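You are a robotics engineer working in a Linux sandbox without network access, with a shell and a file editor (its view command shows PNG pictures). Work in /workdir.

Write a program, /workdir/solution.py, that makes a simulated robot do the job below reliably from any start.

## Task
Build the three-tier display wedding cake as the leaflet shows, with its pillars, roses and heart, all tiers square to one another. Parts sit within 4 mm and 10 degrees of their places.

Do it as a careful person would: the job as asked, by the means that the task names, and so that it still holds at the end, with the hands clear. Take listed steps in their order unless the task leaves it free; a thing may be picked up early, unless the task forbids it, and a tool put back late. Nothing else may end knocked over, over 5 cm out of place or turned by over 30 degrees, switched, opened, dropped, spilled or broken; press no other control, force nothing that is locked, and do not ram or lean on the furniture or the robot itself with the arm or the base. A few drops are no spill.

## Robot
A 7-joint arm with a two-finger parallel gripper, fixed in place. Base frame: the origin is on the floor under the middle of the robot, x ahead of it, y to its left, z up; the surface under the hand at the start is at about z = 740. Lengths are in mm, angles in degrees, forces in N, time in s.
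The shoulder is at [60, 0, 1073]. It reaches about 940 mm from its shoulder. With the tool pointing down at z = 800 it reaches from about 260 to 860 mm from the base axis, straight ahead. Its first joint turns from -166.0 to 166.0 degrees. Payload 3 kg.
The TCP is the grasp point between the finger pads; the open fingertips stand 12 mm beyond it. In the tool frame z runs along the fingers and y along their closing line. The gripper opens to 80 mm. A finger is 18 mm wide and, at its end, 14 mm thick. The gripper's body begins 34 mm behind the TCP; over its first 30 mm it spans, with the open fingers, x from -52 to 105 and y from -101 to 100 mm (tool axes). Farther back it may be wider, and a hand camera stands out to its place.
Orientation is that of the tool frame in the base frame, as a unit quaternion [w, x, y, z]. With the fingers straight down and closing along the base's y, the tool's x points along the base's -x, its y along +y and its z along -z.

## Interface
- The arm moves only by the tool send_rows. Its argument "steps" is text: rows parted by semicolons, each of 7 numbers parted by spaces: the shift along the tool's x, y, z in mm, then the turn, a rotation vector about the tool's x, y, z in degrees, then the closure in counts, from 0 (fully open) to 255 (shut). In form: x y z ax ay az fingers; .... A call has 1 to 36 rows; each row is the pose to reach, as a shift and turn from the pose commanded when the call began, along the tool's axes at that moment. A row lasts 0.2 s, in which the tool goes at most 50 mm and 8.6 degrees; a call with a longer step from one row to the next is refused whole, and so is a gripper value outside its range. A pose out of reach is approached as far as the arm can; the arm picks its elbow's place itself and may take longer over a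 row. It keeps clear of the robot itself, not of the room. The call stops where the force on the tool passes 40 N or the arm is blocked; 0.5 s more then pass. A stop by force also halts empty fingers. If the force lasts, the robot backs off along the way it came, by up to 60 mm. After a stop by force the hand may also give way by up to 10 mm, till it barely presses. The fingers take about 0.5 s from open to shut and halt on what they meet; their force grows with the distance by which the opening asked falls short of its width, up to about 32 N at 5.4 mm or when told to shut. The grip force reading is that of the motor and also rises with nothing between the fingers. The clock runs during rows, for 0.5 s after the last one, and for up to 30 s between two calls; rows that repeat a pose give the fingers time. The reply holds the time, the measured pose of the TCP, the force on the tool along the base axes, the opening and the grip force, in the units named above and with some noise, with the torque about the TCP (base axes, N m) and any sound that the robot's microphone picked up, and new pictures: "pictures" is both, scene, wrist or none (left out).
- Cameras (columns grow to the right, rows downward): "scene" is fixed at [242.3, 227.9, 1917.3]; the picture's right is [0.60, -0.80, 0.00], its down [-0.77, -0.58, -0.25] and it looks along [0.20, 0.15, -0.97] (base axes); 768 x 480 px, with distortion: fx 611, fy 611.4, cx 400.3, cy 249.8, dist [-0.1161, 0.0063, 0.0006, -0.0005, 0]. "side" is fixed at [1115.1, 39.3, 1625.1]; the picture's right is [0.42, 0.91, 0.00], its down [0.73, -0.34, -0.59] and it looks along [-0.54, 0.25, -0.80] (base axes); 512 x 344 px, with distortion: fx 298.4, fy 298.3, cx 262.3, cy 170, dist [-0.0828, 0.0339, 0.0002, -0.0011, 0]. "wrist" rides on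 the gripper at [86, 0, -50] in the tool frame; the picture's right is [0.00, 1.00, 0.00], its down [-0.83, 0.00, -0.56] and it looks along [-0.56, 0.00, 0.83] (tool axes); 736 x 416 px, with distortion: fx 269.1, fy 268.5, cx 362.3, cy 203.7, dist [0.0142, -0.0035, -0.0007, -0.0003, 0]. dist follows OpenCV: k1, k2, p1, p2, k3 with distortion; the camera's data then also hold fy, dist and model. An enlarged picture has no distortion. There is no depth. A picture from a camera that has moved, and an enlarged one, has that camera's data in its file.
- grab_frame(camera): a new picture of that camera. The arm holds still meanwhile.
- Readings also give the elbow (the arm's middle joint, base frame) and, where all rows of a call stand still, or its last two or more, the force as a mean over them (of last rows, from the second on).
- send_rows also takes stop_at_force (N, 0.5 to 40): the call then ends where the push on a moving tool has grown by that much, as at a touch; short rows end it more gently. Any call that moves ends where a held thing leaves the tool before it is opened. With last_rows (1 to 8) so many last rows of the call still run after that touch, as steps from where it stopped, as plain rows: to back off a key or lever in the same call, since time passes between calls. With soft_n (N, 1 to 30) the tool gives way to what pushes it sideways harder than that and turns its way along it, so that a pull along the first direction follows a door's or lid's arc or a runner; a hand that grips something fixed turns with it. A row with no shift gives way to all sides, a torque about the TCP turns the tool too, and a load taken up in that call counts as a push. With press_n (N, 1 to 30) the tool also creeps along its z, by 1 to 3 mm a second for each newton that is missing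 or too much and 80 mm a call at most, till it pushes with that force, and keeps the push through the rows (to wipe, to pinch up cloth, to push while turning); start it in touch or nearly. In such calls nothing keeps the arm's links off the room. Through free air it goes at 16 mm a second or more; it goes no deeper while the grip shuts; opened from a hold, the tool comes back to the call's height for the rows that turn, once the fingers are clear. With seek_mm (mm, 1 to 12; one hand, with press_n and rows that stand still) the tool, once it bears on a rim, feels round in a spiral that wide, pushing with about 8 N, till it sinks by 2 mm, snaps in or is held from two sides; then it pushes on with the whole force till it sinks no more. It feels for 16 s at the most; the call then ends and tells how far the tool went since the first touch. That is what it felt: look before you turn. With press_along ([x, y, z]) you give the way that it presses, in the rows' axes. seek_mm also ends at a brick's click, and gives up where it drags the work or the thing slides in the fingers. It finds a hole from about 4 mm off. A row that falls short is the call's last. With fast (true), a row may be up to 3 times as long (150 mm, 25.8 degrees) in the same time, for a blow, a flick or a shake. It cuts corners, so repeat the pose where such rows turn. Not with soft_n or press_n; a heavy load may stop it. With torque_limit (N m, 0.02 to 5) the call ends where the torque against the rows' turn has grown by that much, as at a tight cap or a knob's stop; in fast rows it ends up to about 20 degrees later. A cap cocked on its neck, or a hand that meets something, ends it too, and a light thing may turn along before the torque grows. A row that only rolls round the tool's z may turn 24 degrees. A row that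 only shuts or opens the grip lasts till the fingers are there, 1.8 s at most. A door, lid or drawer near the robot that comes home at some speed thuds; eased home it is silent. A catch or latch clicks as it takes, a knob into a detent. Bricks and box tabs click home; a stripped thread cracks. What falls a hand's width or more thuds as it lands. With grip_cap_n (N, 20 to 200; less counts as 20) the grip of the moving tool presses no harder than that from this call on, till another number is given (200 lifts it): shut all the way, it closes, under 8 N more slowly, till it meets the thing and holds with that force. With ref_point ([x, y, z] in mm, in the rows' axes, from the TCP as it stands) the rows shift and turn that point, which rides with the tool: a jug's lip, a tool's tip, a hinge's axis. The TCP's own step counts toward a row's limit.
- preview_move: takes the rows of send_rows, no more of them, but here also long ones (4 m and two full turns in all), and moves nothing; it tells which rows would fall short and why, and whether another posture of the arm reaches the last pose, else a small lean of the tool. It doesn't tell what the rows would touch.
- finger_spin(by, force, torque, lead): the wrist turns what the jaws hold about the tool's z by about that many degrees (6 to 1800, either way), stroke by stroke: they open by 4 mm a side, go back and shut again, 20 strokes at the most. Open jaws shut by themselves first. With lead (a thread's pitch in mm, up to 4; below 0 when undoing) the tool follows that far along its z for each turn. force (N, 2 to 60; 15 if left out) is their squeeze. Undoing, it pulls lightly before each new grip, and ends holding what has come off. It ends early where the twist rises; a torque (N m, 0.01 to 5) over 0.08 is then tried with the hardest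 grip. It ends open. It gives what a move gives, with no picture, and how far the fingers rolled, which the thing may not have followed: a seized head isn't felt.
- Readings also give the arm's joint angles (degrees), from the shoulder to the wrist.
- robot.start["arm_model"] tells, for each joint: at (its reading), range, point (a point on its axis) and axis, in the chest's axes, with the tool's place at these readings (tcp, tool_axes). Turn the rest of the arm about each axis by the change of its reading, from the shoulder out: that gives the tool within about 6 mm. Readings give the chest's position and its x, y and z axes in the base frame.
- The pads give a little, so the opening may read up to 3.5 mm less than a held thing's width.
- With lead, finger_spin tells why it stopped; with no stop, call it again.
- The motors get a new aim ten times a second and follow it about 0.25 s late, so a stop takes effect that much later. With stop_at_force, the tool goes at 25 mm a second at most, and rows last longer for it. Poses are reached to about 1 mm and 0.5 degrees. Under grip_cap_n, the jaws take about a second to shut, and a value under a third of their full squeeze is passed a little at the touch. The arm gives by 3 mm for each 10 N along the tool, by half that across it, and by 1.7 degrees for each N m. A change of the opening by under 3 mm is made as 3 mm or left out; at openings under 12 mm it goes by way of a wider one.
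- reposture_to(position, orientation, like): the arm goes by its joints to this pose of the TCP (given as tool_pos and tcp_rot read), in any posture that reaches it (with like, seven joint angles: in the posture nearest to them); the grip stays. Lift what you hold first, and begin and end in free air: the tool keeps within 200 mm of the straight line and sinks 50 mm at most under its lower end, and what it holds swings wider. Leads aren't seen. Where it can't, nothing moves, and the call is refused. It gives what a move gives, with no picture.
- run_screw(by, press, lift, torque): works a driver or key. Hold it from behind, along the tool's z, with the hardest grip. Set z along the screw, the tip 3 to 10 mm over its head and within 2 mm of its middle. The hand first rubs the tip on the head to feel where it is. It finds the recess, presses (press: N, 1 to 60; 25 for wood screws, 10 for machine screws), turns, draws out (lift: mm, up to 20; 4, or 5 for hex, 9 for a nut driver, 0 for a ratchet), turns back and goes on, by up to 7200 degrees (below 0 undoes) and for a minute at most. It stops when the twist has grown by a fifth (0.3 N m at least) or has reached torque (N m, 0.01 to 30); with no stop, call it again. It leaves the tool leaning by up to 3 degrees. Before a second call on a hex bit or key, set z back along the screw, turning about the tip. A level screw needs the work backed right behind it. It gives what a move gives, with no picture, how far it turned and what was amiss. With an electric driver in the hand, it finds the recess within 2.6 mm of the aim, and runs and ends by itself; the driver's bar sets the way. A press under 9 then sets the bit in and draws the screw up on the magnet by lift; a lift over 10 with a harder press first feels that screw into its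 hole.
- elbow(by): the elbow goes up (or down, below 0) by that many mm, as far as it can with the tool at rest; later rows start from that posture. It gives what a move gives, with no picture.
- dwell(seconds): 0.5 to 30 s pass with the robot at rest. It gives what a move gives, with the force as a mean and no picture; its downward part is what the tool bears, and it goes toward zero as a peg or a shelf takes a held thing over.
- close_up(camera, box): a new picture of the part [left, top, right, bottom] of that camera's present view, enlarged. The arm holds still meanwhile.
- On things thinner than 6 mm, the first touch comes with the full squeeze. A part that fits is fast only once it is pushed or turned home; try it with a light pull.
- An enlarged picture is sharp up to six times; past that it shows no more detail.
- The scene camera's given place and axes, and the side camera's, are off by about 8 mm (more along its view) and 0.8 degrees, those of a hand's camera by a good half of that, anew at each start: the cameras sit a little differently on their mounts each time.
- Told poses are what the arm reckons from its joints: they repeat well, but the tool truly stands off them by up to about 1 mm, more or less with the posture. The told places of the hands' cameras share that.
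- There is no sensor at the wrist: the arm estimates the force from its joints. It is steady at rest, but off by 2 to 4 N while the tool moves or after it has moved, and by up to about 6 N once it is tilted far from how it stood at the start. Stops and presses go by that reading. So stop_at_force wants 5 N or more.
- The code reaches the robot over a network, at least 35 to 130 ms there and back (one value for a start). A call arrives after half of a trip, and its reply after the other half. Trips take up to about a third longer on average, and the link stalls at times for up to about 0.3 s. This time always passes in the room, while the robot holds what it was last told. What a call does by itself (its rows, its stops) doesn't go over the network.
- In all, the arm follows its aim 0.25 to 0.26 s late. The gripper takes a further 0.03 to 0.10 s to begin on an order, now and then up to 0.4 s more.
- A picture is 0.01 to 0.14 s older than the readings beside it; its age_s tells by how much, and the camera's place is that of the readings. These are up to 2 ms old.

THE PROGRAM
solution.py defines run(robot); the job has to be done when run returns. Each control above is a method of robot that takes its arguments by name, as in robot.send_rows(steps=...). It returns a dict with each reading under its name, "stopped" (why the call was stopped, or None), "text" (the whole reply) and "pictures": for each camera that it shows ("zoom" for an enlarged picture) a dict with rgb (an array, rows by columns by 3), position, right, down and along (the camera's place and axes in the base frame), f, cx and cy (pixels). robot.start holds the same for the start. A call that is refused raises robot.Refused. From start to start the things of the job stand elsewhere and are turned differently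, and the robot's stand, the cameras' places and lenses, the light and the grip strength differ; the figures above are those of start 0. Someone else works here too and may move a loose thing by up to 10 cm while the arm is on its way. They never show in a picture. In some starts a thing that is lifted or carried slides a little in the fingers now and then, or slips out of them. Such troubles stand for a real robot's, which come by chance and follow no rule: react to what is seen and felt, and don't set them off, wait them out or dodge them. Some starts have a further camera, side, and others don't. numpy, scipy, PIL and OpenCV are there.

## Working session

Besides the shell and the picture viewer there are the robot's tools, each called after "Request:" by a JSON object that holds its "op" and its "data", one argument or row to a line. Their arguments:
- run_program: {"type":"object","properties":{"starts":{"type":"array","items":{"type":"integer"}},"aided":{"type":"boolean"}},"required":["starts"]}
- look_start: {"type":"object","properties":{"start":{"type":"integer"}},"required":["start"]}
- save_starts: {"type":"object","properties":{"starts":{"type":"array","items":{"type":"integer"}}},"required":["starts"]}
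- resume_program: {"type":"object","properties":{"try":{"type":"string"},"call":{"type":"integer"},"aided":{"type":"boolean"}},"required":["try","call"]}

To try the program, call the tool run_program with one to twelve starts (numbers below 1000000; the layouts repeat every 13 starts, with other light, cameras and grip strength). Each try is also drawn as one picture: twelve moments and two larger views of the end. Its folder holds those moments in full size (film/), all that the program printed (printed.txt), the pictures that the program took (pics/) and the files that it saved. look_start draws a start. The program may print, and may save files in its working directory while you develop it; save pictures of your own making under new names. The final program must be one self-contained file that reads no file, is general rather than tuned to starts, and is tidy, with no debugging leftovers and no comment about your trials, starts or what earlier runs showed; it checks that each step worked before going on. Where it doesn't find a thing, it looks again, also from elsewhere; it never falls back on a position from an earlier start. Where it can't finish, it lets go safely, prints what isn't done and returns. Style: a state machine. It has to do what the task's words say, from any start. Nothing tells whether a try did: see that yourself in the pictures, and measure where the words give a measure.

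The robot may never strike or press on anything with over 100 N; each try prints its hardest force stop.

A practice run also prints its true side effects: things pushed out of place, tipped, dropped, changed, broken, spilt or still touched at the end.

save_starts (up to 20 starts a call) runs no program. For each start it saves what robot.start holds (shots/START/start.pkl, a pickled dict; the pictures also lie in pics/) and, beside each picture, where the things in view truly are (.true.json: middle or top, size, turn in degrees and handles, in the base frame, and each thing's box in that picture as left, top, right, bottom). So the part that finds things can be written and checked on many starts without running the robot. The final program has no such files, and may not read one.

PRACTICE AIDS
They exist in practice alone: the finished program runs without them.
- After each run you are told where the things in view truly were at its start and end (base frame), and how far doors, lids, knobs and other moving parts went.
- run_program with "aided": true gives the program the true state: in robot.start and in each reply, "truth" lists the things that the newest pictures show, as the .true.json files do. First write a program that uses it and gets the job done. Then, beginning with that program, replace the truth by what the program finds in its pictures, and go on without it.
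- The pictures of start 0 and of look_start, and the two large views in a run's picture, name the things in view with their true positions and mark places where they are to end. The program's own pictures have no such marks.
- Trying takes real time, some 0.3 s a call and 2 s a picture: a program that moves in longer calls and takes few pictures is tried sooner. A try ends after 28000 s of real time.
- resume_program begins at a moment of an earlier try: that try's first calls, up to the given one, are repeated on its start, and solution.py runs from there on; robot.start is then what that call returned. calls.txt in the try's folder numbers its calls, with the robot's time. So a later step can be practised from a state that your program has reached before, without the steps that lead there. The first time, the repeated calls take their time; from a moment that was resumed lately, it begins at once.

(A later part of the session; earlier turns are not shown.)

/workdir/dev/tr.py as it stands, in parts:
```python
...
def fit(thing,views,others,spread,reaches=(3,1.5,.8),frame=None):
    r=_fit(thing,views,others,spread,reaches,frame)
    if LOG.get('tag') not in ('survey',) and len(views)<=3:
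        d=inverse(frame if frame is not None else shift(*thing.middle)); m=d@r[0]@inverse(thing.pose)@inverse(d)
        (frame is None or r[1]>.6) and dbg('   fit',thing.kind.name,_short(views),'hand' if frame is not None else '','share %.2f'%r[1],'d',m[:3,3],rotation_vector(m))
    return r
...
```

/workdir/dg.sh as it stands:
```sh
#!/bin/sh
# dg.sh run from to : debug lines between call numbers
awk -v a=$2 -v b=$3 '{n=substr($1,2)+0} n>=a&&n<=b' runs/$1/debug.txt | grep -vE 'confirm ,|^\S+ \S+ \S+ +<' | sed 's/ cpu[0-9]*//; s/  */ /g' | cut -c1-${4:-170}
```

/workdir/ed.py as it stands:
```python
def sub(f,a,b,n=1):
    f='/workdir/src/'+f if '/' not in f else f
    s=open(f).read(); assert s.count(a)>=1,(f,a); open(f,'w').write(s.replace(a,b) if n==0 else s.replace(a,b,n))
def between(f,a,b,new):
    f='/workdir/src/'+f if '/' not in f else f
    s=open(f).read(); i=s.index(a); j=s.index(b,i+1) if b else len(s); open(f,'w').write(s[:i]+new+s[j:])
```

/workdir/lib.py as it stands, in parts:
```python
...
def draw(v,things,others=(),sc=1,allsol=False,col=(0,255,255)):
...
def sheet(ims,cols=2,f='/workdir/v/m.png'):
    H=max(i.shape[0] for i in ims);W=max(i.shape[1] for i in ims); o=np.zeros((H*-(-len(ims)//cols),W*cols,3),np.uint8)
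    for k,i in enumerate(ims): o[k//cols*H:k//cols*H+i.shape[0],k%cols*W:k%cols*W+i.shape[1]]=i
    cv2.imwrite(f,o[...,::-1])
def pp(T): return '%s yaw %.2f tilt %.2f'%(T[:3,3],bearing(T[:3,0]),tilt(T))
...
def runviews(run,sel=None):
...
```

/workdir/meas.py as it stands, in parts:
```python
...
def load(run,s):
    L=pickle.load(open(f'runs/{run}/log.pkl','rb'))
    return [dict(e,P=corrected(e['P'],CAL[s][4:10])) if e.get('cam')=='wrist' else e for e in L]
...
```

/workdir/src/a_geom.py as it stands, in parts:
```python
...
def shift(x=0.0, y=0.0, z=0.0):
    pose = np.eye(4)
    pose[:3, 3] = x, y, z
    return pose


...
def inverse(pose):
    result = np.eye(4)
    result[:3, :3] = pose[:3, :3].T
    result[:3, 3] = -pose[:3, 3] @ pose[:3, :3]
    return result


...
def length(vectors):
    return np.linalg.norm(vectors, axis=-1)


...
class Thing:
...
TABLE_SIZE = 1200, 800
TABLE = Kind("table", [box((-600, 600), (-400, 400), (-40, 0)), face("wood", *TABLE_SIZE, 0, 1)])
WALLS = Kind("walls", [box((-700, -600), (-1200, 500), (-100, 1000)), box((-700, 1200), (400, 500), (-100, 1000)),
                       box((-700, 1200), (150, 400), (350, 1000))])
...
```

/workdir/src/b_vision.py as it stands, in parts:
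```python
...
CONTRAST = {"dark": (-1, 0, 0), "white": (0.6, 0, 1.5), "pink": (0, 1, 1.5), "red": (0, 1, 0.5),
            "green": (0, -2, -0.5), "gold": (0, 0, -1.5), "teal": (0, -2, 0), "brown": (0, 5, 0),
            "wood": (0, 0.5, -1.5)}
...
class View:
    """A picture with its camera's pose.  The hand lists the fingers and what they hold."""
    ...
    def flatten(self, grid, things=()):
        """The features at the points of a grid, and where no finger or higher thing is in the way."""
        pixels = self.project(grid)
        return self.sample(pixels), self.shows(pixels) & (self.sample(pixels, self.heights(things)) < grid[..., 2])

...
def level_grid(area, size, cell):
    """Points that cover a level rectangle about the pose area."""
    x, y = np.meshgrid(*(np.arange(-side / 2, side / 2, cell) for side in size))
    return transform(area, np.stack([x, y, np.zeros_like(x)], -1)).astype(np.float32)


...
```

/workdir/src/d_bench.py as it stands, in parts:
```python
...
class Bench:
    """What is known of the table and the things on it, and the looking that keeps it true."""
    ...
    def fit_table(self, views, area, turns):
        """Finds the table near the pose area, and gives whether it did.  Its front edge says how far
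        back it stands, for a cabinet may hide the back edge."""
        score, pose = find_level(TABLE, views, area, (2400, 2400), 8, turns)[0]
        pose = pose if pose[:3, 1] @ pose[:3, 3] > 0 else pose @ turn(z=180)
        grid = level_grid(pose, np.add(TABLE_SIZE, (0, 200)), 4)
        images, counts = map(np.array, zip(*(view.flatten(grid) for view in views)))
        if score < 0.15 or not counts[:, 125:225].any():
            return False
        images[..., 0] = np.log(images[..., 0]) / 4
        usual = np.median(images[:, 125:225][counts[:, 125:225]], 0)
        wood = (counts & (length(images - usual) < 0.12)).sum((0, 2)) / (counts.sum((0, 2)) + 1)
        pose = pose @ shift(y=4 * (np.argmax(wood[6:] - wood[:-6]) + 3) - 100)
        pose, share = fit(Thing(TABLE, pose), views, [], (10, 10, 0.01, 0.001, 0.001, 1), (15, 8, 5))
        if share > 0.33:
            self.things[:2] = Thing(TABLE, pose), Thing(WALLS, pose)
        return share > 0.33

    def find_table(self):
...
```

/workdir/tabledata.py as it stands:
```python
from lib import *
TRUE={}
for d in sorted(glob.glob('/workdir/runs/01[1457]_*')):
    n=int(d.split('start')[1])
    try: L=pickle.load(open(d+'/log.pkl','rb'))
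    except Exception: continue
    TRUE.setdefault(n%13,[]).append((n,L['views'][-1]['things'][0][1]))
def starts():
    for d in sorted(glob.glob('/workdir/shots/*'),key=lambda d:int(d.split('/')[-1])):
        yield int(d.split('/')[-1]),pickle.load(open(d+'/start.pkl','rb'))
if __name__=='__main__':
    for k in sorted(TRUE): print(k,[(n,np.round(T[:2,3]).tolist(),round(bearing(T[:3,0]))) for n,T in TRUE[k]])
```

Request:
{"op": "run_program", "data": {
  "starts": [50,55,39,40,41,42,43,52,53,54]
}}

```text
start 50: the program ran to its end; ended at 1915 s after 997 calls; force stops 2, the hardest at 40 N; side effects: none; picture: runs/021_start50/film.png
truly, at the start (base frame, mm): bottom tier middle [483.0, 416.0, 777.0], turned -46.0 degrees; small sugar rose middle [112.0, 629.0, 772.0], turned -44.0 degrees; long pillar middle [282.0, 729.0, 795.0], turned -49.0 degrees; short pillar middle [234.0, 687.0, 790.0], turned -49.0 degrees; small sugar rose middle [180.0, 555.0, 773.0], turned -49.0 degrees; long pillar middle [325.0, 681.0, 795.0], turned -49.0 degrees; short pillar middle [277.0, 639.0, 790.0], turned -49.0 degrees; small sugar rose middle [131.0, 447.0, 762.0], turned -159.0 degrees; long pillar middle [367.0, 633.0, 795.0], turned -49.0 degrees; short pillar middle [319.0, 591.0, 790.0], turned -49.0 degrees; small sugar rose middle [146.0, 777.0, 756.0], turned 41.0 degrees; long pillar middle [409.0, 585.0, 795.0], turned -49.0 degrees; short pillar middle [361.0, 543.0, 790.0], turned -49.0 degrees; large separator plate middle [813.0, 149.0, 763.0], turned -46.0 degrees; middle tier middle [572.0, 122.0, 773.0], turned 14.0 degrees; large sugar rose middle [220.0, 607.0, 779.0], turned -49.0 degrees
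truly, at the end (base frame, mm): bottom tier middle [466.0, 342.0, 777.0], turned -47.0 degrees; small sugar rose middle [416.0, 395.0, 815.0], turned -122.0 degrees; long pillar middle [468.0, 440.0, 837.0], turned -76.0 degrees; short pillar middle [467.0, 398.0, 950.0], turned -79.0 degrees; small sugar rose middle [514.0, 289.0, 815.0], turned -71.0 degrees; long pillar middle [368.0, 345.0, 837.0], turned -69.0 degrees; short pillar middle [408.0, 343.0, 950.0], turned -73.0 degrees; small sugar rose middle [414.0, 293.0, 815.0], turned 87.0 degrees; long pillar middle [462.0, 245.0, 837.0], turned -76.0 degrees; short pillar middle [463.0, 284.0, 950.0], turned -76.0 degrees; small sugar rose middle [517.0, 391.0, 815.0], turned -47.0 degrees; long pillar middle [563.0, 339.0, 837.0], turned -71.0 degrees; short pillar middle [521.0, 340.0, 950.0], turned -72.0 degrees; large separator plate middle [466.0, 342.0, 891.0], turned -47.0 degrees; middle tier middle [465.0, 341.0, 907.0], turned 43.0 degrees; large sugar rose middle [466.0, 342.0, 939.0], turned -15.0 degrees
set_down: the bottom tier has moved
carry: the arm was stopped on its way
grasp: the small rose is not in the fingers
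grasp: the fingers met something
The cake is built.

start 55: the program ran to its end; ended at 876 s after 530 calls; force stops 0; side effects: none; picture: runs/021_start55/film.png
truly, at the start (base frame, mm): bottom tier middle [355.0, 475.0, 777.0], turned -49.0 degrees; small sugar rose middle [-21.0, 626.0, 773.0], turned -40.0 degrees; long pillar middle [103.0, 773.0, 795.0], turned -40.0 degrees; short pillar middle [62.0, 724.0, 790.0], turned -40.0 degrees; small sugar rose middle [28.0, 585.0, 773.0], turned -40.0 degrees; long pillar middle [152.0, 732.0, 795.0], turned -40.0 degrees; short pillar middle [111.0, 683.0, 790.0], turned -40.0 degrees; small sugar rose middle [77.0, 544.0, 773.0], turned -40.0 degrees; long pillar middle [201.0, 690.0, 795.0], turned -40.0 degrees; short pillar middle [160.0, 642.0, 790.0], turned -40.0 degrees; small sugar rose middle [126.0, 502.0, 773.0], turned -40.0 degrees; long pillar middle [250.0, 649.0, 795.0], turned -40.0 degrees; short pillar middle [209.0, 600.0, 790.0], turned -40.0 degrees; large separator plate middle [676.0, 250.0, 763.0], turned 47.0 degrees; middle tier middle [424.0, 208.0, 773.0], turned 48.0 degrees; large sugar rose middle [60.0, 642.0, 779.0], turned -40.0 degrees
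truly, at the end (base frame, mm): bottom tier middle [355.0, 475.0, 777.0], turned -49.0 degrees; small sugar rose middle [300.0, 428.0, 815.0], turned -77.0 degrees; long pillar middle [361.0, 572.0, 837.0], turned -65.0 degrees; short pillar middle [356.0, 531.0, 950.0], turned -69.0 degrees; small sugar rose middle [307.0, 530.0, 815.0], turned -46.0 degrees; long pillar middle [452.0, 468.0, 837.0], turned -80.0 degrees; short pillar middle [296.0, 478.0, 950.0], turned -67.0 degrees; small sugar rose middle [409.0, 522.0, 815.0], turned -65.0 degrees; long pillar middle [257.0, 482.0, 837.0], turned -63.0 degrees; short pillar middle [348.0, 418.0, 950.0], turned -67.0 degrees; small sugar rose middle [401.0, 421.0, 815.0], turned -96.0 degrees; long pillar middle [347.0, 377.0, 837.0], turned -60.0 degrees; short pillar middle [409.0, 470.0, 950.0], turned -57.0 degrees; large separator plate middle [353.0, 475.0, 891.0], turned 41.0 degrees; middle tier middle [353.0, 474.0, 907.0], turned 41.0 degrees; large sugar rose middle [352.0, 475.0, 939.0], turned -5.0 degrees
The cake is built.

start 39: the program ran to its end; ended at 1747 s after 933 calls; force stops 1, the hardest at 40 N; side effects: none; picture: runs/021_start39/film.png
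truly, at the start (base frame, mm): bottom tier middle [491.0, 400.0, 777.0], turned -45.0 degrees; small sugar rose middle [51.0, 635.0, 761.0], turned 63.0 degrees; long pillar middle [251.0, 714.0, 795.0], turned -43.0 degrees; short pillar middle [207.0, 668.0, 790.0], turned -43.0 degrees; small sugar rose middle [345.0, 456.0, 756.0], turned -134.0 degrees; long pillar middle [297.0, 670.0, 795.0], turned -43.0 degrees; short pillar middle [253.0, 624.0, 790.0], turned -43.0 degrees; small sugar rose middle [212.0, 487.0, 773.0], turned -43.0 degrees; long pillar middle [344.0, 626.0, 795.0], turned -43.0 degrees; short pillar middle [300.0, 580.0, 790.0], turned -43.0 degrees; small sugar rose middle [348.0, 347.0, 754.0], turned 46.0 degrees; long pillar middle [390.0, 582.0, 795.0], turned -43.0 degrees; short pillar middle [346.0, 536.0, 790.0], turned -43.0 degrees; large separator plate middle [829.0, 172.0, 763.0], turned -35.0 degrees; middle tier middle [595.0, 135.0, 773.0], turned -35.0 degrees; large sugar rose middle [200.0, 586.0, 779.0], turned -43.0 degrees
truly, at the end (base frame, mm): bottom tier middle [491.0, 400.0, 777.0], turned -45.0 degrees; small sugar rose middle [543.0, 450.0, 815.0], turned -107.0 degrees; long pillar middle [491.0, 497.0, 837.0], turned -64.0 degrees; short pillar middle [491.0, 456.0, 950.0], turned -79.0 degrees; small sugar rose middle [440.0, 451.0, 815.0], turned -151.0 degrees; long pillar middle [394.0, 399.0, 837.0], turned -71.0 degrees; short pillar middle [434.0, 399.0, 950.0], turned -68.0 degrees; small sugar rose middle [542.0, 348.0, 815.0], turned -93.0 degrees; long pillar middle [491.0, 301.0, 837.0], turned -80.0 degrees; short pillar middle [491.0, 343.0, 950.0], turned -80.0 degrees; small sugar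 rose middle [441.0, 349.0, 815.0], turned 63.0 degrees; long pillar middle [589.0, 399.0, 837.0], turned -64.0 degrees; short pillar middle [547.0, 400.0, 950.0], turned -71.0 degrees; large separator plate middle [491.0, 400.0, 891.0], turned -45.0 degrees; middle tier middle [491.0, 400.0, 907.0], turned -45.0 degrees; large sugar rose middle [491.0, 400.0, 939.0], turned -21.0 degrees
survey: the bottom tier was not found
survey: the bottom tier was not found
verify: the small rose is not where it was put
grasp: the small rose is not in the fingers
grasp: the fingers met something
grasp: the fingers met something
The cake is built.

start 40: the program ran to its end; ended at 1111 s after 630 calls; force stops 0; side effects: none; picture: runs/021_start40/film.png
truly, at the start (base frame, mm): bottom tier middle [491.0, 314.0, 777.0], turned -46.0 degrees; small sugar rose middle [100.0, 498.0, 773.0], turned 69.0 degrees; long pillar middle [269.0, 652.0, 795.0], turned -45.0 degrees; short pillar middle [223.0, 607.0, 790.0], turned -45.0 degrees; small sugar rose middle [73.0, 636.0, 757.0], turned 66.0 degrees; long pillar middle [314.0, 607.0, 795.0], turned -45.0 degrees; short pillar middle [269.0, 561.0, 790.0], turned -45.0 degrees; small sugar rose middle [123.0, 396.0, 761.0], turned -42.0 degrees; long pillar middle [359.0, 561.0, 795.0], turned -45.0 degrees; short pillar middle [314.0, 516.0, 790.0], turned -45.0 degrees; small sugar rose middle [272.0, 333.0, 773.0], turned -100.0 degrees; long pillar middle [404.0, 516.0, 795.0], turned -45.0 degrees; short pillar middle [359.0, 471.0, 790.0], turned -45.0 degrees; large separator plate middle [804.0, 83.0, 763.0], turned -42.0 degrees; middle tier middle [590.0, 97.0, 773.0], turned -36.0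 degrees; large sugar rose middle [214.0, 525.0, 779.0], turned -45.0 degrees
truly, at the end (base frame, mm): bottom tier middle [491.0, 314.0, 777.0], turned -46.0 degrees; small sugar rose middle [541.0, 262.0, 815.0], turned -45.0 degrees; long pillar middle [588.0, 312.0, 837.0], turned -80.0 degrees; short pillar middle [548.0, 313.0, 950.0], turned -90.0 degrees; small sugar rose middle [440.0, 265.0, 815.0], turned -166.0 degrees; long pillar middle [493.0, 412.0, 837.0], turned -69.0 degrees; short pillar middle [490.0, 257.0, 950.0], turned -80.0 degrees; small sugar rose middle [543.0, 364.0, 815.0], turned -91.0 degrees; long pillar middle [489.0, 217.0, 837.0], turned -72.0 degrees; short pillar middle [434.0, 315.0, 950.0], turned -79.0 degrees; small sugar rose middle [441.0, 366.0, 815.0], turned 179.0 degrees; long pillar middle [393.0, 316.0, 837.0], turned -51.0 degrees; short pillar middle [491.0, 371.0, 950.0], turned -50.0 degrees; large separator plate middle [492.0, 314.0, 891.0], turned -46.0 degrees; middle tier middle [491.0, 314.0, 907.0], turned 44.0 degrees; large sugar rose middle [491.0, 314.0, 939.0], turned -33.0 degrees
The cake is built.

start 41: the program ran to its end; ended at 1085 s after 622 calls; force stops 0; side effects: none; picture: runs/021_start41/film.png
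truly, at the start (base frame, mm): bottom tier middle [559.0, 413.0, 777.0], turned -36.0 degrees; small sugar rose middle [101.0, 662.0, 757.0], turned 47.0 degrees; long pillar middle [339.0, 723.0, 795.0], turned -45.0 degrees; short pillar middle [294.0, 677.0, 790.0], turned -45.0 degrees; small sugar rose middle [249.0, 542.0, 773.0], turned -45.0 degrees; long pillar middle [385.0, 677.0, 795.0], turned -45.0 degrees; short pillar middle [339.0, 632.0, 790.0], turned -45.0 degrees; small sugar rose middle [294.0, 496.0, 773.0], turned -45.0 degrees; long pillar middle [430.0, 632.0, 795.0], turned -45.0 degrees; short pillar middle [385.0, 587.0, 790.0], turned -45.0 degrees; small sugar rose middle [339.0, 451.0, 773.0], turned -45.0 degrees; long pillar middle [475.0, 587.0, 795.0], turned -45.0 degrees; short pillar middle [430.0, 542.0, 790.0], turned -45.0 degrees; large separator plate middle [868.0, 180.0, 763.0], turned -109.0 degrees; middle tier middle [624.0, 150.0, 773.0], turned -42.0 degrees; large sugar rose middle [285.0, 596.0, 779.0], turned -45.0 degrees
truly, at the end (base frame, mm): bottom tier middle [559.0, 413.0, 777.0], turned -36.0 degrees; long pillar middle [462.0, 398.0, 837.0], turned -75.0 degrees; short pillar middle [500.0, 404.0, 950.0], turned -78.0 degrees; small sugar rose middle [602.0, 471.0, 815.0], turned -70.0 degrees; long pillar middle [544.0, 509.0, 837.0], turned -64.0 degrees; short pillar middle [548.0, 469.0, 950.0], turned -66.0 degrees; small sugar rose middle [501.0, 456.0, 815.0], turned -69.0 degrees; long pillar middle [573.0, 316.0, 837.0], turned -75.0 degrees; short pillar middle [612.0, 421.0, 950.0], turned -59.0 degrees; small sugar rose middle [515.0, 355.0, 815.0], turned -43.0 degrees; long pillar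 middle [655.0, 428.0, 837.0], turned -85.0 degrees; short pillar middle [565.0, 356.0, 950.0], turned -8.0 degrees; large separator plate middle [558.0, 413.0, 891.0], turned -126.0 degrees; middle tier middle [557.0, 413.0, 907.0], turned -36.0 degrees; large sugar rose middle [557.0, 412.0, 939.0], turned -28.0 degrees; small separator plate middle [556.0, 412.0, 994.0], turned -37.0 degrees
The cake is built.

start 42: the program ran to its end; ended at 899 s after 561 calls; force stops 0; side effects: none; picture: runs/021_start42/film.png
truly, at the start (base frame, mm): bottom tier middle [355.0, 475.0, 777.0], turned -49.0 degrees; small sugar rose middle [-21.0, 626.0, 773.0], turned -40.0 degrees; long pillar middle [103.0, 773.0, 795.0], turned -40.0 degrees; short pillar middle [62.0, 724.0, 790.0], turned -40.0 degrees; small sugar rose middle [28.0, 585.0, 773.0], turned -40.0 degrees; long pillar middle [152.0, 732.0, 795.0], turned -40.0 degrees; short pillar middle [111.0, 683.0, 790.0], turned -40.0 degrees; small sugar rose middle [77.0, 544.0, 773.0], turned -40.0 degrees; long pillar middle [201.0, 690.0, 795.0], turned -40.0 degrees; short pillar middle [160.0, 642.0, 790.0], turned -40.0 degrees; small sugar rose middle [126.0, 502.0, 773.0], turned -40.0 degrees; long pillar middle [250.0, 649.0, 795.0], turned -40.0 degrees; short pillar middle [209.0, 600.0, 790.0], turned -40.0 degrees; large separator plate middle [676.0, 250.0, 763.0], turned 47.0 degrees; middle tier middle [424.0, 208.0, 773.0], turned 48.0 degrees; large sugar rose middle [60.0, 642.0, 779.0], turned -40.0 degrees
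truly, at the end (base frame, mm): bottom tier middle [355.0, 475.0, 777.0], turned -49.0 degrees; small sugar rose middle [300.0, 428.0, 815.0], turned -79.0 degrees; long pillar middle [362.0, 572.0, 837.0], turned -66.0 degrees; short pillar middle [358.0, 530.0, 950.0], turned -72.0 degrees; small sugar rose middle [307.0, 530.0, 815.0], turned -41.0 degrees; long pillar middle [452.0, 468.0, 837.0], turned -73.0 degrees; short pillar middle [298.0, 478.0, 950.0], turned -65.0 degrees; small sugar rose middle [409.0, 523.0, 815.0], turned -72.0 degrees; long pillar middle [257.0, 482.0, 837.0], turned -59.0 degrees; short pillar middle [350.0, 418.0, 950.0], turned -54.0 degrees; small sugar rose middle [401.0, 420.0, 815.0], turned -61.0 degrees; long pillar middle [347.0, 377.0, 837.0], turned -61.0 degrees; short pillar middle [411.0, 471.0, 950.0], turned -66.0 degrees; large separator plate middle [354.0, 475.0, 891.0], turned 41.0 degrees; middle tier middle [354.0, 474.0, 907.0], turned 41.0 degrees; large sugar rose middle [355.0, 474.0, 939.0], turned -16.0 degrees
The cake is built.

start 43: the program ran to its end; ended at 1669 s after 778 calls; force stops 2, the hardest at 40 N; side effects: none; picture: runs/021_start43/film.png
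truly, at the start (base frame, mm): bottom tier middle [563.0, 482.0, 777.0], turned -45.0 degrees; small sugar rose middle [143.0, 589.0, 761.0], turned -89.0 degrees; long pillar middle [339.0, 793.0, 795.0], turned -45.0 degrees; short pillar middle [294.0, 748.0, 790.0], turned -45.0 degrees; small sugar rose middle [249.0, 612.0, 773.0], turned -45.0 degrees; long pillar middle [385.0, 748.0, 795.0], turned -45.0 degrees; short pillar middle [339.0, 703.0, 790.0], turned -45.0 degrees; small sugar rose middle [294.0, 567.0, 773.0], turned -45.0 degrees; long pillar middle [430.0, 703.0, 795.0], turned -45.0 degrees; short pillar middle [385.0, 658.0, 790.0], turned -45.0 degrees; small sugar rose middle [382.0, 435.0, 761.0], turned 150.0 degrees; long pillar middle [475.0, 658.0, 795.0], turned -45.0 degrees; short pillar middle [430.0, 612.0, 790.0], turned -45.0 degrees; large separator plate middle [896.0, 197.0, 763.0], turned -60.0 degrees; middle tier middle [631.0, 215.0, 773.0], turned -2.0 degrees; large sugar rose middle [285.0, 667.0, 779.0], turned -45.0 degrees
truly, at the end (base frame, mm): bottom tier middle [563.0, 482.0, 777.0], turned -45.0 degrees; small sugar rose middle [512.0, 432.0, 815.0], turned -108.0 degrees; long pillar middle [339.0, 793.0, 795.0], turned -45.0 degrees; short pillar middle [294.0, 748.0, 790.0], turned -45.0 degrees; small sugar rose middle [512.0, 533.0, 815.0], turned -62.0 degrees; long pillar middle [385.0, 748.0, 795.0], turned -45.0 degrees; short pillar middle [339.0, 703.0, 790.0], turned -45.0 degrees; small sugar rose middle [613.0, 533.0, 815.0], turned -58.0 degrees; long pillar middle [430.0, 703.0, 795.0], turned -45.0 degrees; short pillar middle [385.0, 658.0, 790.0], turned -45.0 degrees; small sugar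 rose middle [426.0, 349.0, 761.0], turned -3.0 degrees; long pillar middle [475.0, 658.0, 795.0], turned -45.0 degrees; short pillar middle [430.0, 612.0, 790.0], turned -45.0 degrees; large separator plate middle [896.0, 197.0, 763.0], turned -60.0 degrees; middle tier middle [631.0, 215.0, 773.0], turned -2.0 degrees; large sugar rose middle [285.0, 667.0, 779.0], turned -45.0 degrees
grasp: the fingers met something
lift: the small rose did not come up
grasp: the fingers met something
grasp: the arm was stopped
grasp: the fingers met something
grasp: the fingers met something
grasp: the fingers met something
grasp: the fingers met something
Not done: small rose, long pillar, large plate, middle tier, large rose, short pillar, small plate, top tier, heart

start 52: the program ran to its end; ended at 177 s after 110 calls; force stops 0; side effects: none; picture: runs/021_start52/film.png
truly, at the start (base frame, mm): bottom tier middle [491.0, 400.0, 777.0], turned -45.0 degrees; small sugar rose middle [51.0, 635.0, 761.0], turned 63.0 degrees; long pillar middle [251.0, 714.0, 795.0], turned -43.0 degrees; short pillar middle [207.0, 668.0, 790.0], turned -43.0 degrees; small sugar rose middle [345.0, 456.0, 756.0], turned -134.0 degrees; long pillar middle [297.0, 670.0, 795.0], turned -43.0 degrees; short pillar middle [253.0, 624.0, 790.0], turned -43.0 degrees; small sugar rose middle [212.0, 487.0, 773.0], turned -43.0 degrees; long pillar middle [344.0, 626.0, 795.0], turned -43.0 degrees; short pillar middle [300.0, 580.0, 790.0], turned -43.0 degrees; small sugar rose middle [348.0, 347.0, 754.0], turned 46.0 degrees; long pillar middle [390.0, 582.0, 795.0], turned -43.0 degrees; short pillar middle [346.0, 536.0, 790.0], turned -43.0 degrees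; large separator plate middle [829.0, 172.0, 763.0], turned -35.0 degrees; middle tier middle [595.0, 135.0, 773.0], turned -35.0 degrees; large sugar rose middle [200.0, 586.0, 779.0], turned -43.0 degrees
truly, at the end (base frame, mm): bottom tier middle [491.0, 400.0, 777.0], turned -45.0 degrees; small sugar rose middle [51.0, 635.0, 761.0], turned 63.0 degrees; long pillar middle [251.0, 714.0, 795.0], turned -43.0 degrees; short pillar middle [207.0, 668.0, 790.0], turned -43.0 degrees; small sugar rose middle [345.0, 456.0, 756.0], turned -134.0 degrees; long pillar middle [297.0, 670.0, 795.0], turned -43.0 degrees; short pillar middle [253.0, 624.0, 790.0], turned -43.0 degrees; small sugar rose middle [212.0, 487.0, 773.0], turned -43.0 degrees; long pillar middle [344.0, 626.0, 795.0], turned -43.0 degrees; short pillar middle [300.0, 580.0, 790.0], turned -43.0 degrees; small sugar rose middle [348.0, 347.0, 754.0], turned 46.0 degrees; long pillar middle [390.0, 582.0, 795.0], turned -43.0 degrees; short pillar middle [346.0, 536.0, 790.0], turned -43.0 degrees; large separator plate middle [829.0, 172.0, 763.0], turned -35.0 degrees; middle tier middle [595.0, 135.0, 773.0], turned -35.0 degrees; large sugar rose middle [200.0, 586.0, 779.0], turned -43.0 degrees
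survey: the bottom tier was not found
survey: the bottom tier was not found
survey: the bottom tier was not found
survey: the bottom tier was not found
survey: the bottom tier was not found
survey: the table was not found
survey: the bottom tier was not found
survey: the bottom tier was not found
Not done: small rose, long pillar, large plate, middle tier, large rose, short pillar, small plate, top tier, heart

start 53: the program ran to its end; ended at 1354 s after 761 calls; force stops 0; side effects: none; picture: runs/021_start53/film.png
truly, at the start (base frame, mm): bottom tier middle [491.0, 314.0, 777.0], turned -46.0 degrees; small sugar rose middle [100.0, 498.0, 773.0], turned 69.0 degrees; long pillar middle [269.0, 652.0, 795.0], turned -45.0 degrees; short pillar middle [223.0, 607.0, 790.0], turned -45.0 degrees; small sugar rose middle [73.0, 636.0, 757.0], turned 66.0 degrees; long pillar middle [314.0, 607.0, 795.0], turned -45.0 degrees; short pillar middle [269.0, 561.0, 790.0], turned -45.0 degrees; small sugar rose middle [123.0, 396.0, 761.0], turned -42.0 degrees; long pillar middle [359.0, 561.0, 795.0], turned -45.0 degrees; short pillar middle [314.0, 516.0, 790.0], turned -45.0 degrees; small sugar rose middle [272.0, 333.0, 773.0], turned -100.0 degrees; long pillar middle [404.0, 516.0, 795.0], turned -45.0 degrees; short pillar middle [359.0, 471.0, 790.0], turned -45.0 degrees; large separator plate middle [804.0, 83.0, 763.0], turned -42.0 degrees; middle tier middle [590.0, 97.0, 773.0], turned -36.0 degrees; large sugar rose middle [214.0, 525.0, 779.0], turned -45.0 degrees
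truly, at the end (base frame, mm): bottom tier middle [528.0, 350.0, 777.0], turned -45.0 degrees; small sugar rose middle [578.0, 299.0, 815.0], turned -74.0 degrees; long pillar middle [625.0, 349.0, 837.0], turned -92.0 degrees; short pillar middle [526.0, 292.0, 950.0], turned -79.0 degrees; small sugar rose middle [579.0, 401.0, 815.0], turned -60.0 degrees; long pillar middle [527.0, 252.0, 837.0], turned -84.0 degrees; short pillar middle [583.0, 348.0, 950.0], turned -80.0 degrees; small sugar rose middle [477.0, 400.0, 815.0], turned -60.0 degrees; long pillar middle [528.0, 447.0, 837.0], turned -56.0 degrees; short pillar middle [470.0, 348.0, 950.0], turned -72.0 degrees; small sugar rose middle [477.0, 299.0, 815.0], turned -166.0 degrees; long pillar middle [430.0, 350.0, 837.0], turned -49.0 degrees; short pillar middle [527.0, 405.0, 950.0], turned -45.0 degrees; large separator plate middle [528.0, 349.0, 891.0], turned -45.0 degrees; middle tier middle [527.0, 349.0, 907.0], turned -45.0 degrees; large sugar rose middle [526.0, 349.0, 939.0], turned -37.0 degrees
set_down: the small rose did not come to rest in its place
The cake is built.

start 54: the program ran to its end; ended at 1068 s after 593 calls; force stops 0; side effects: none; picture: runs/021_start54/film.png
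truly, at the start (base frame, mm): bottom tier middle [559.0, 413.0, 777.0], turned -36.0 degrees; small sugar rose middle [101.0, 662.0, 757.0], turned 47.0 degrees; long pillar middle [339.0, 723.0, 795.0], turned -45.0 degrees; short pillar middle [294.0, 677.0, 790.0], turned -45.0 degrees; small sugar rose middle [249.0, 542.0, 773.0], turned -45.0 degrees; long pillar middle [385.0, 677.0, 795.0], turned -45.0 degrees; short pillar middle [339.0, 632.0, 790.0], turned -45.0 degrees; small sugar rose middle [294.0, 496.0, 773.0], turned -45.0 degrees; long pillar middle [430.0, 632.0, 795.0], turned -45.0 degrees; short pillar middle [385.0, 587.0, 790.0], turned -45.0 degrees; small sugar rose middle [339.0, 451.0, 773.0], turned -45.0 degrees; long pillar middle [475.0, 587.0, 795.0], turned -45.0 degrees; short pillar middle [430.0, 542.0, 790.0], turned -45.0 degrees; large separator plate middle [868.0, 180.0, 763.0], turned -109.0 degrees; middle tier middle [624.0, 150.0, 773.0], turned -42.0 degrees; large sugar rose middle [285.0, 596.0, 779.0], turned -45.0 degrees
truly, at the end (base frame, mm): bottom tier middle [559.0, 413.0, 777.0], turned -36.0 degrees; small sugar rose middle [516.0, 355.0, 815.0], turned 143.0 degrees; long pillar middle [462.0, 398.0, 837.0], turned -75.0 degrees; short pillar middle [501.0, 403.0, 950.0], turned -70.0 degrees; small sugar rose middle [601.0, 471.0, 815.0], turned -68.0 degrees; long pillar middle [543.0, 509.0, 837.0], turned -60.0 degrees; short pillar middle [547.0, 468.0, 950.0], turned -62.0 degrees; small sugar rose middle [500.0, 455.0, 815.0], turned -58.0 degrees; long pillar middle [573.0, 316.0, 837.0], turned -74.0 degrees; short pillar middle [612.0, 421.0, 950.0], turned -65.0 degrees; small sugar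 rose middle [616.0, 370.0, 815.0], turned -67.0 degrees; long pillar middle [655.0, 428.0, 837.0], turned -88.0 degrees; short pillar middle [566.0, 356.0, 950.0], turned -8.0 degrees; large separator plate middle [558.0, 412.0, 891.0], turned -126.0 degrees; middle tier middle [557.0, 412.0, 907.0], turned -36.0 degrees; large sugar rose middle [557.0, 413.0, 939.0], turned -22.0 degrees
The cake is built.
```

```bash
cd /workdir && for s in 52 39; do head -12 runs/021_start$s/debug.txt | cut -c1-150; done; cat > t.py <<'E'
from lib import *
V,L=runviews('021_start52',range(0,3))
print(len(L['views']))
for e in L['views'][::12]: print([(n,pp(T)) for n,T in e['things'] if n=='table'])
f=sorted(glob.glob('runs/021_start52/pics/*scene.json'));print(f[:3])
j=json.load(open(f[1])); j['rgb']=cv2.imread(f[1][:-4]+'png')[...,::-1].copy(); S=View(j)
T0=Thing(TABLE,L['views'][0]['things'][0][1])
sheet([draw(S,[T0])]+[draw(v,[T0]) for v in V[:3]])
E
python3 t.py
```

```text
[0 v0 cpu1] == survey 
[13 v6 cpu7]    TROUBLE Trouble('the bottom tier was not found')
[13 v6 cpu7] == recover 
[14 v6 cpu7] == survey 
[33 v15 cpu13]    TROUBLE Trouble('the bottom tier was not found')
[33 v15 cpu13] == recover 
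[34 v15 cpu13] == survey 
[47 v21 cpu20]    TROUBLE Trouble('the bottom tier was not found')
[47 v21 cpu20] == recover 
[48 v21 cpu20] == survey 
[63 v28 cpu27]    TROUBLE Trouble('the bottom tier was not found')
[63 v28 cpu27] == recover 
[0 v0 cpu0] == survey 
[11 v5 cpu7]    TROUBLE Trouble('the bottom tier was not found')
[11 v5 cpu7] == recover 
[12 v5 cpu7] == survey 
[23 v10 cpu13]    TROUBLE Trouble('the bottom tier was not found')
[23 v10 cpu13] == recover 
[24 v10 cpu13] == survey 
[55 v21 cpu21] find_large , leaflet, [v10, v11, v12, v18, v19, v20] -> True
[55 v21 cpu22] find_large , rack, [v10, v11, v12, v18, v19, v20] -> True
[55 v21 cpu23] find_large , large plate, [v10, v11, v12, v18, v19, v20] -> True
[55 v21 cpu25] find_large , middle tier, [v10, v11, v12, v18, v19, v20] -> True
[55 v21 cpu26] find_large , small plate, [v10, v11, v12, v18, v19, v20] -> True
46
[('table', '[995.11 869.97 740.  ] yaw -45.35 tilt 0.00')]
[('table', '[937.73 825.28 740.  ] yaw -44.08 tilt 0.00')]
[('table', '[995.44 866.43 740.  ] yaw -45.89 tilt 0.00')]
[('table', '[995.29 869.4  740.  ] yaw -45.47 tilt 0.00')]
['runs/021_start52/pics/000_scene.json', 'runs/021_start52/pics/001_scene.json', 'runs/021_start52/pics/018_scene.json']
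```

View /workdir/v/m.png

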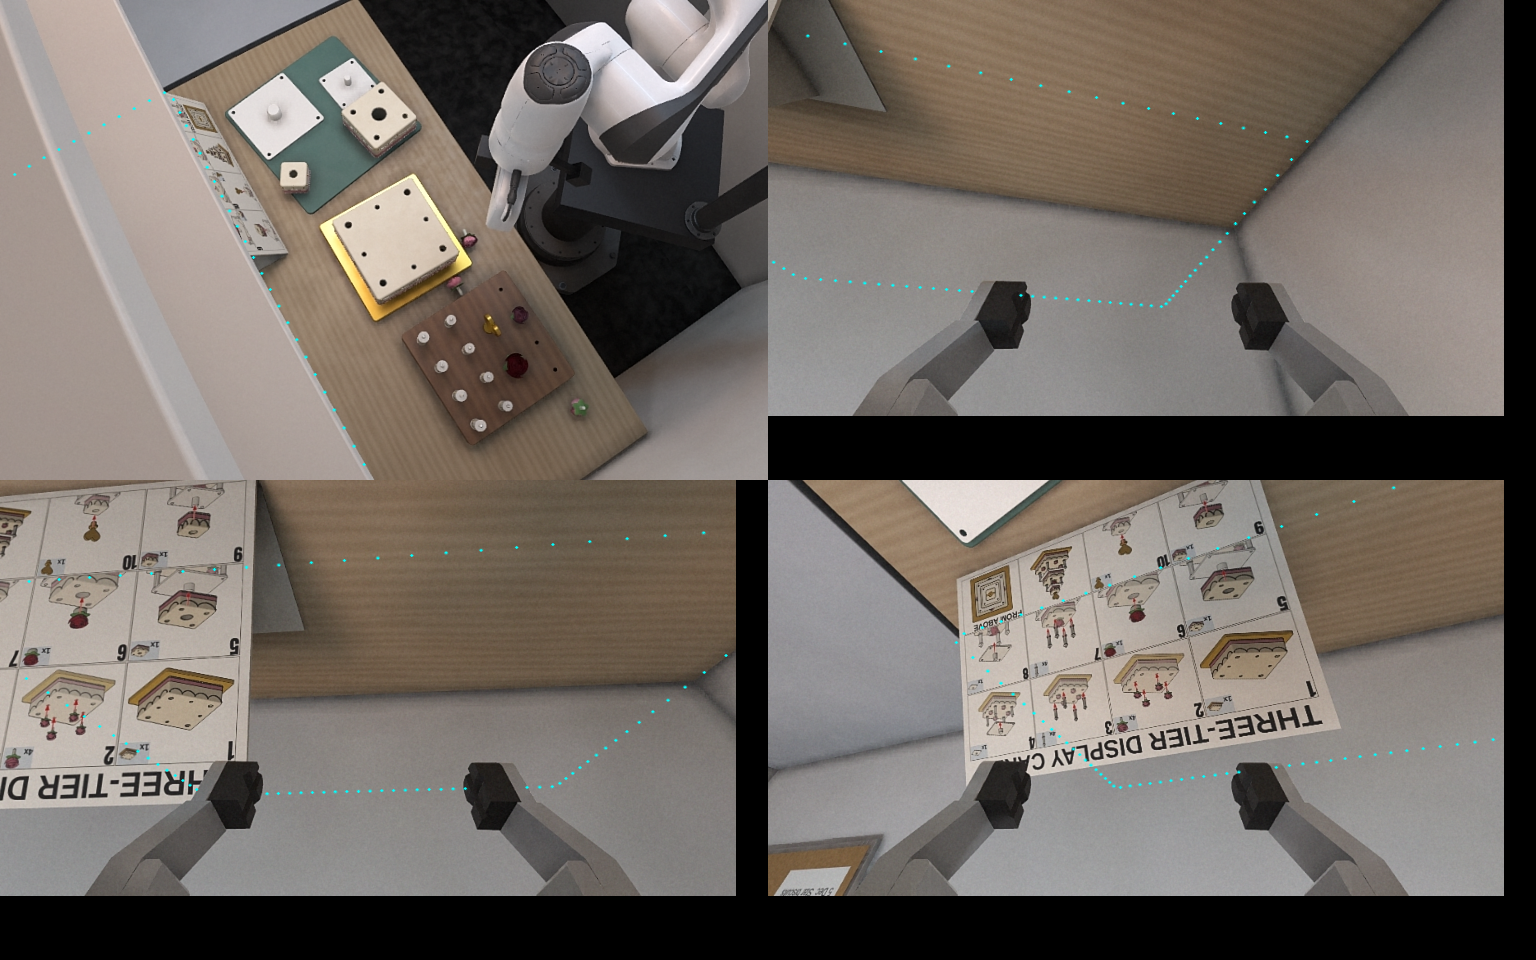

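```bash
cd /workdir && cat > t2.py <<'E'
from ed import *
between('d_bench.py','        grid = level_grid(pose, np.add(TABLE_SIZE','        pose, share = fit(Thing(TABLE','''        grid = level_grid(pose @ shift(y=-240), (TABLE_SIZE[0], 480), 4)
        steps = 0
        for image, counts in (view.flatten(grid) for view in views):
            light = np.log(image[..., 0]) + image @ CONTRAST["wood"]
            steps += (np.clip(light[4:] - light[:-4], -1, 1) * counts[4:] * counts[:-4]).sum(1)
        pose = pose @ shift(y=4 * (np.argmax(steps) + 2) - 480 + TABLE_SIZE[1] / 2)
''')
sub('d_bench.py','''        if share > 0.33:
            self.things[:2] = Thing(TABLE, pose), Thing(WALLS, pose)
        return share > 0.33
''','''        found = score > 0.15 and share > 0.33
        if found:
            self.things[:2] = Thing(TABLE, pose), Thing(WALLS, pose)
        return found
''')
E
python3 t2.py; cat > t.py <<'E'
from tabledata import *
TRUE[7]=TRUE[7][:1]; 
class B: things=[]
def pics(cam):
    for n,s in starts():
        if cam in s['pictures']: yield n,View(s['pictures'][cam]),s['tool_pos']
    for f in sorted(glob.glob('/workdir/runs/0[12]*/pics/000_%s.json'%cam)):
        n=int(f.split('start')[1].split('/')[0])
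        if n<13: continue
        j=json.load(open(f)); j['rgb']=cv2.imread(f[:-4]+'png')[...,::-1].copy(); yield n,View(j),pickle.load(open(f'shots/{n%13}/start.pkl','rb'))['tool_pos']
seen=set();E=[]
for n,v,tp in pics(sys.argv[1]):
    if n in seen: continue
    seen.add(n); b=B(); b.things=[]
    ok=Bench.fit_table(b,[v],shift(*tp[:2],740),np.arange(0,180,1.5))
    e=length((inverse(TRUE[n%13][0][1])@b.things[0].pose)[:2,3]) if ok else -1; E.append(e)
    if e>45 or e<0: print('%d:%.0f'%(n,e),end=' ')
print(sys.argv[1],len(E),np.median(E))
E
python3 t.py scene > v/a.txt & python3 t.py side; wait; cat v/a.txt
```

```text
1035:119 side 96 12.490206287821032
38:48 scene 96 17.795192476742002
```

```bash
cd /workdir && grep -nE "TROUBLE|STOP.*(40|passed|blocked)" runs/021_start{43,39,50}/debug.txt | cut -c1-210; ./dg.sh 021_start43 50 135 180 | grep -v "hand share"
```

```text
runs/021_start43/debug.txt:81:[67 v27 cpu50]    TROUBLE Trouble('the fingers met something')
runs/021_start43/debug.txt:120:[105 v40 cpu69]    TROUBLE Trouble('the small rose did not come up')
runs/021_start43/debug.txt:168:[153 v59 cpu95]    TROUBLE Trouble('the fingers met something')
runs/021_start43/debug.txt:347:[381 v120 cpu182] STOP send_rows stopped in row 1: the force on the tool passed its limit at 40 N (the  [425.9, 348.6, 777.3] [-0.3, 0.3, -1.4]
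runs/021_start43/debug.txt:396:[450 v140 cpu216] STOP send_rows stopped in row 2: the force on the tool passed its limit at 40 N (the  [476.2, 299.1, 777.5] [-1.3, 0.1, -1.0]
runs/021_start43/debug.txt:397:[450 v140 cpu216]    TROUBLE Trouble('the arm was stopped')
runs/021_start43/debug.txt:442:[487 v156 cpu236]    TROUBLE Trouble('the fingers met something')
runs/021_start43/debug.txt:503:[550 v177 cpu279]    TROUBLE Trouble('the fingers met something')
runs/021_start43/debug.txt:548:[594 v193 cpu300]    TROUBLE Trouble('the fingers met something')
runs/021_start43/debug.txt:689:[777 v247 cpu419]    TROUBLE Trouble('the fingers met something')
runs/021_start39/debug.txt:2:[11 v5 cpu7]    TROUBLE Trouble('the bottom tier was not found')
runs/021_start39/debug.txt:5:[23 v10 cpu13]    TROUBLE Trouble('the bottom tier was not found')
runs/021_start39/debug.txt:108:[144 v50 cpu81] STOP send_rows stopped in row 4: the force on the tool changed by as much as was aske [403.4, 208.3, 764.2] [-1.1, 1.3, -0.2]
runs/021_start39/debug.txt:142:[194 v63 cpu98]    TROUBLE Trouble('the small rose is not where it was put')
runs/021_start39/debug.txt:188:[241 v79 cpu114] STOP send_rows stopped in row 1: the force on the tool passed its limit at 40 N (the  [475.4, 183.2, 777.3] [-0.5, 0.7, -0.3]
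runs/021_start39/debug.txt:189:[241 v79 cpu114]    TROUBLE Trouble('the small rose is not in the fingers')
runs/021_start39/debug.txt:249:[316 v104 cpu137] STOP send_rows stopped in row 14: the force on the tool changed by as much as was ask [440.3, 347.5, 832.9] [-1.4, 0.2, 1.6]
runs/021_start39/debug.txt:275:[345 v112 cpu141] STOP send_rows stopped in row 16: the force on the tool changed by as much as was ask [440.9, 451.4, 832.6] [0.3, 1.7, -0.1]
runs/021_start39/debug.txt:293:[359 v117 cpu150]    TROUBLE Trouble('the fingers met something')
runs/021_start39/debug.txt:350:[417 v137 cpu186]    TROUBLE Trouble('the fingers met something')
runs/021_start39/debug.txt:587:[659 v202 cpu240] STOP send_rows stopped in row 10: the force on the tool changed by as much as was ask [491.6, 400.2, 896.9] [0.7, 2.1, 1.3]
runs/021_start39/debug.txt:648:[726 v221 cpu244] STOP send_rows stopped in row 14: the force on the tool changed by as much as was ask [492.5, 400.3, 950.7] [-0.6, 0.8, 1.9]
runs/021_start39/debug.txt:700:[783 v234 cpu250] STOP send_rows stopped in row 16: the force on the tool changed by as much as was ask [435.9, 400.5, 976.3] [-0.3, 3.2, 0.6]
runs/021_start39/debug.txt:746:[829 v244 cpu255] STOP send_rows stopped in row 17: the force on the tool changed by as much as was ask [548.1, 400.0, 977.1] [-1.1, 2.7, 1.3]
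runs/021_start39/debug.txt:816:[897 v266 cpu261] STOP send_rows stopped in row 18: the force on the tool changed by as much as was ask [491.6, 400.4, 1018.8] [-0.5, 1.1, 1.0]
runs/021_start39/debug.txt:845:[923 v274 cpu262] STOP send_rows stopped in row 13: the force on the tool changed by as much as was ask [494.3, 402.5, 1062.4] [0.5, -0.6, 0.3]
runs/021_start50/debug.txt:130:[150 v50 cpu69]    TROUBLE Trouble('the bottom tier has moved')
runs/021_start50/debug.txt:208:[216 v69 cpu79]    TROUBLE Trouble('the arm was stopped on its way')
runs/021_start50/debug.txt:306:[341 v106 cpu133]    TROUBLE Trouble('the small rose is not in the fingers')
runs/021_start50/debug.txt:352:[384 v122 cpu158]    TROUBLE Trouble('the fingers met something')
runs/021_start50/debug.txt:407:[446 v142 cpu199] STOP send_rows stopped in row 4: the force on the tool passed its limit at 40 N (the  [51.8, 544.9, 763.7] [-0.3, 0.0, 0.2]
runs/021_start50/debug.txt:440:[488 v153 cpu223] STOP send_rows stopped in row 1: the force on the tool passed its limit at 40 N (the  [65.8, 590.2, 776.5] [-0.8, 0.0, -1.4]
runs/021_start50/debug.txt:605:[676 v199 cpu261] STOP send_rows stopped in row 18: the force on the tool changed by as much as was ask [563.3, 340.0, 873.0] [-0.6, -0.4, 0.1]
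runs/021_start50/debug.txt:756:[839 v242 cpu272] STOP send_rows stopped in row 15: the force on the tool changed by as much as was ask [408.5, 344.2, 976.3] [-0.3, 2.1, -0.5]
runs/021_start50/debug.txt:802:[883 v252 cpu278] STOP send_rows stopped in row 16: the force on the tool changed by as much as was ask [521.4, 340.6, 976.7] [-0.5, 0.3, -0.6]
[55 v23] find_loose heart, [v20, v21, v22], .., [ 0.21 -0.21], [215.6 801.23 751.37] -> [[222.15 787.81 754.7 ] yaw -153.0 tilt 102.0, 0.86, 0.74]
[55 v23] inspect , heart, [215.6 801.23 751.37] -> <heart [222.24 787.57 754.81] yaw -153.0 tilt 101.4>
[55 v23] == foresee 
[55 v23] == choose 
[55 v23] == locate <small rose [382.82 435.38 762.9 ] yaw 155.6 tilt 178.3>
[62 v26] fit small rose [v23, v24, v25] share 0.93 d [ 0.04 -0. 0. ] [-0.33 -0.09 -1.67]
[62 v26] fit small rose [v23, v24, v25] share 0.91 d [-0.07 -0.04 0.01] [-0.15 0.24 0.05]
[62 v26] locate , <small rose [382.82 435.38 762.9 ] yaw 155.6 tilt 178.3> -> True
[62 v26] pick [382.84 435.08 774.89 22.42 -13.62 57.13] cost 3.7 grip (0, 0, -12)
[62 v26] == approach 
[65 v27] fit small rose [v26] share 0.99 d [ 0.21 -0.17 0.31] [-0.29 -0.42 0.08]
[66 v27] == grasp 
[67 v27] STOP send_rows stopped in row 10: the force on the tool changed by as much as was ask [382.3, 434.9, 778.1] [0.1, 0.7, -0.6]
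[67 v27] TROUBLE Trouble('the fingers met something')
[67 v27] == recover 
[68 v27] == survey 
[89 v36] == foresee 
[89 v36] == choose 
[89 v36] == locate <small rose [143.87 588.85 762.87] yaw 148.3 tilt 178.9>
[97 v39] fit small rose [v36, v37, v38] share 0.93 d [-0.02 0.09 -0.12] [ 0.2 -0.16 1.15]
[97 v39] fit small rose [v36, v37, v38] share 0.94 d [ 0.02 -0. -0. ] [-0.03 -0.05 0.22]
[97 v39] locate , <small rose [143.87 588.85 762.87] yaw 148.3 tilt 178.9> -> True
[97 v39] pick [143.6 588.98 758.75 -6.1 -38.57 171.01] cost 3.5 grip (0, 0, 15)
[97 v39] == approach 
[101 v40] fit small rose [v39] share 0.91 d [-0.78 0.1 0.17] [-0.11 -0.06 -0.03]
[102 v40] == grasp 
[104 v40] opening 31.8 hold [ 2.89 0.02 -2.95] [-0.64 -0. 0.76]
[104 v40] == lift 
[105 v40] STOP send_rows stopped in row 7: the held thing left the tool; the commanded pose is [142.5, 589.1, 785.3] [2.1, 0.6, -2.4]
[105 v40] TROUBLE Trouble('the small rose did not come up')
[105 v40] == recover 
[107 v40] == survey 
[128 v49] spots , small rose, [v40, v41, v42, v43, v44, v45, v46] -> [[387.37 430.35 751.37], [147.27 586.41 751.37], [364.79 453.03 783.37], [175.56 586.35 783.37]]
[135 v52] find_loose small rose, [v49, v50, v51], .., [ 0.21 -0.21], [387.37 430.35 751.37] -> [[382.87 435.4 763.16] yaw 153.2 tilt 178.6, 0.57, 0.93]
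[135 v52] inspect , small rose, [387.37 430.35 751.37] -> <small rose [382.87 435.4 763.16] yaw 153.2 tilt 178.6>
```

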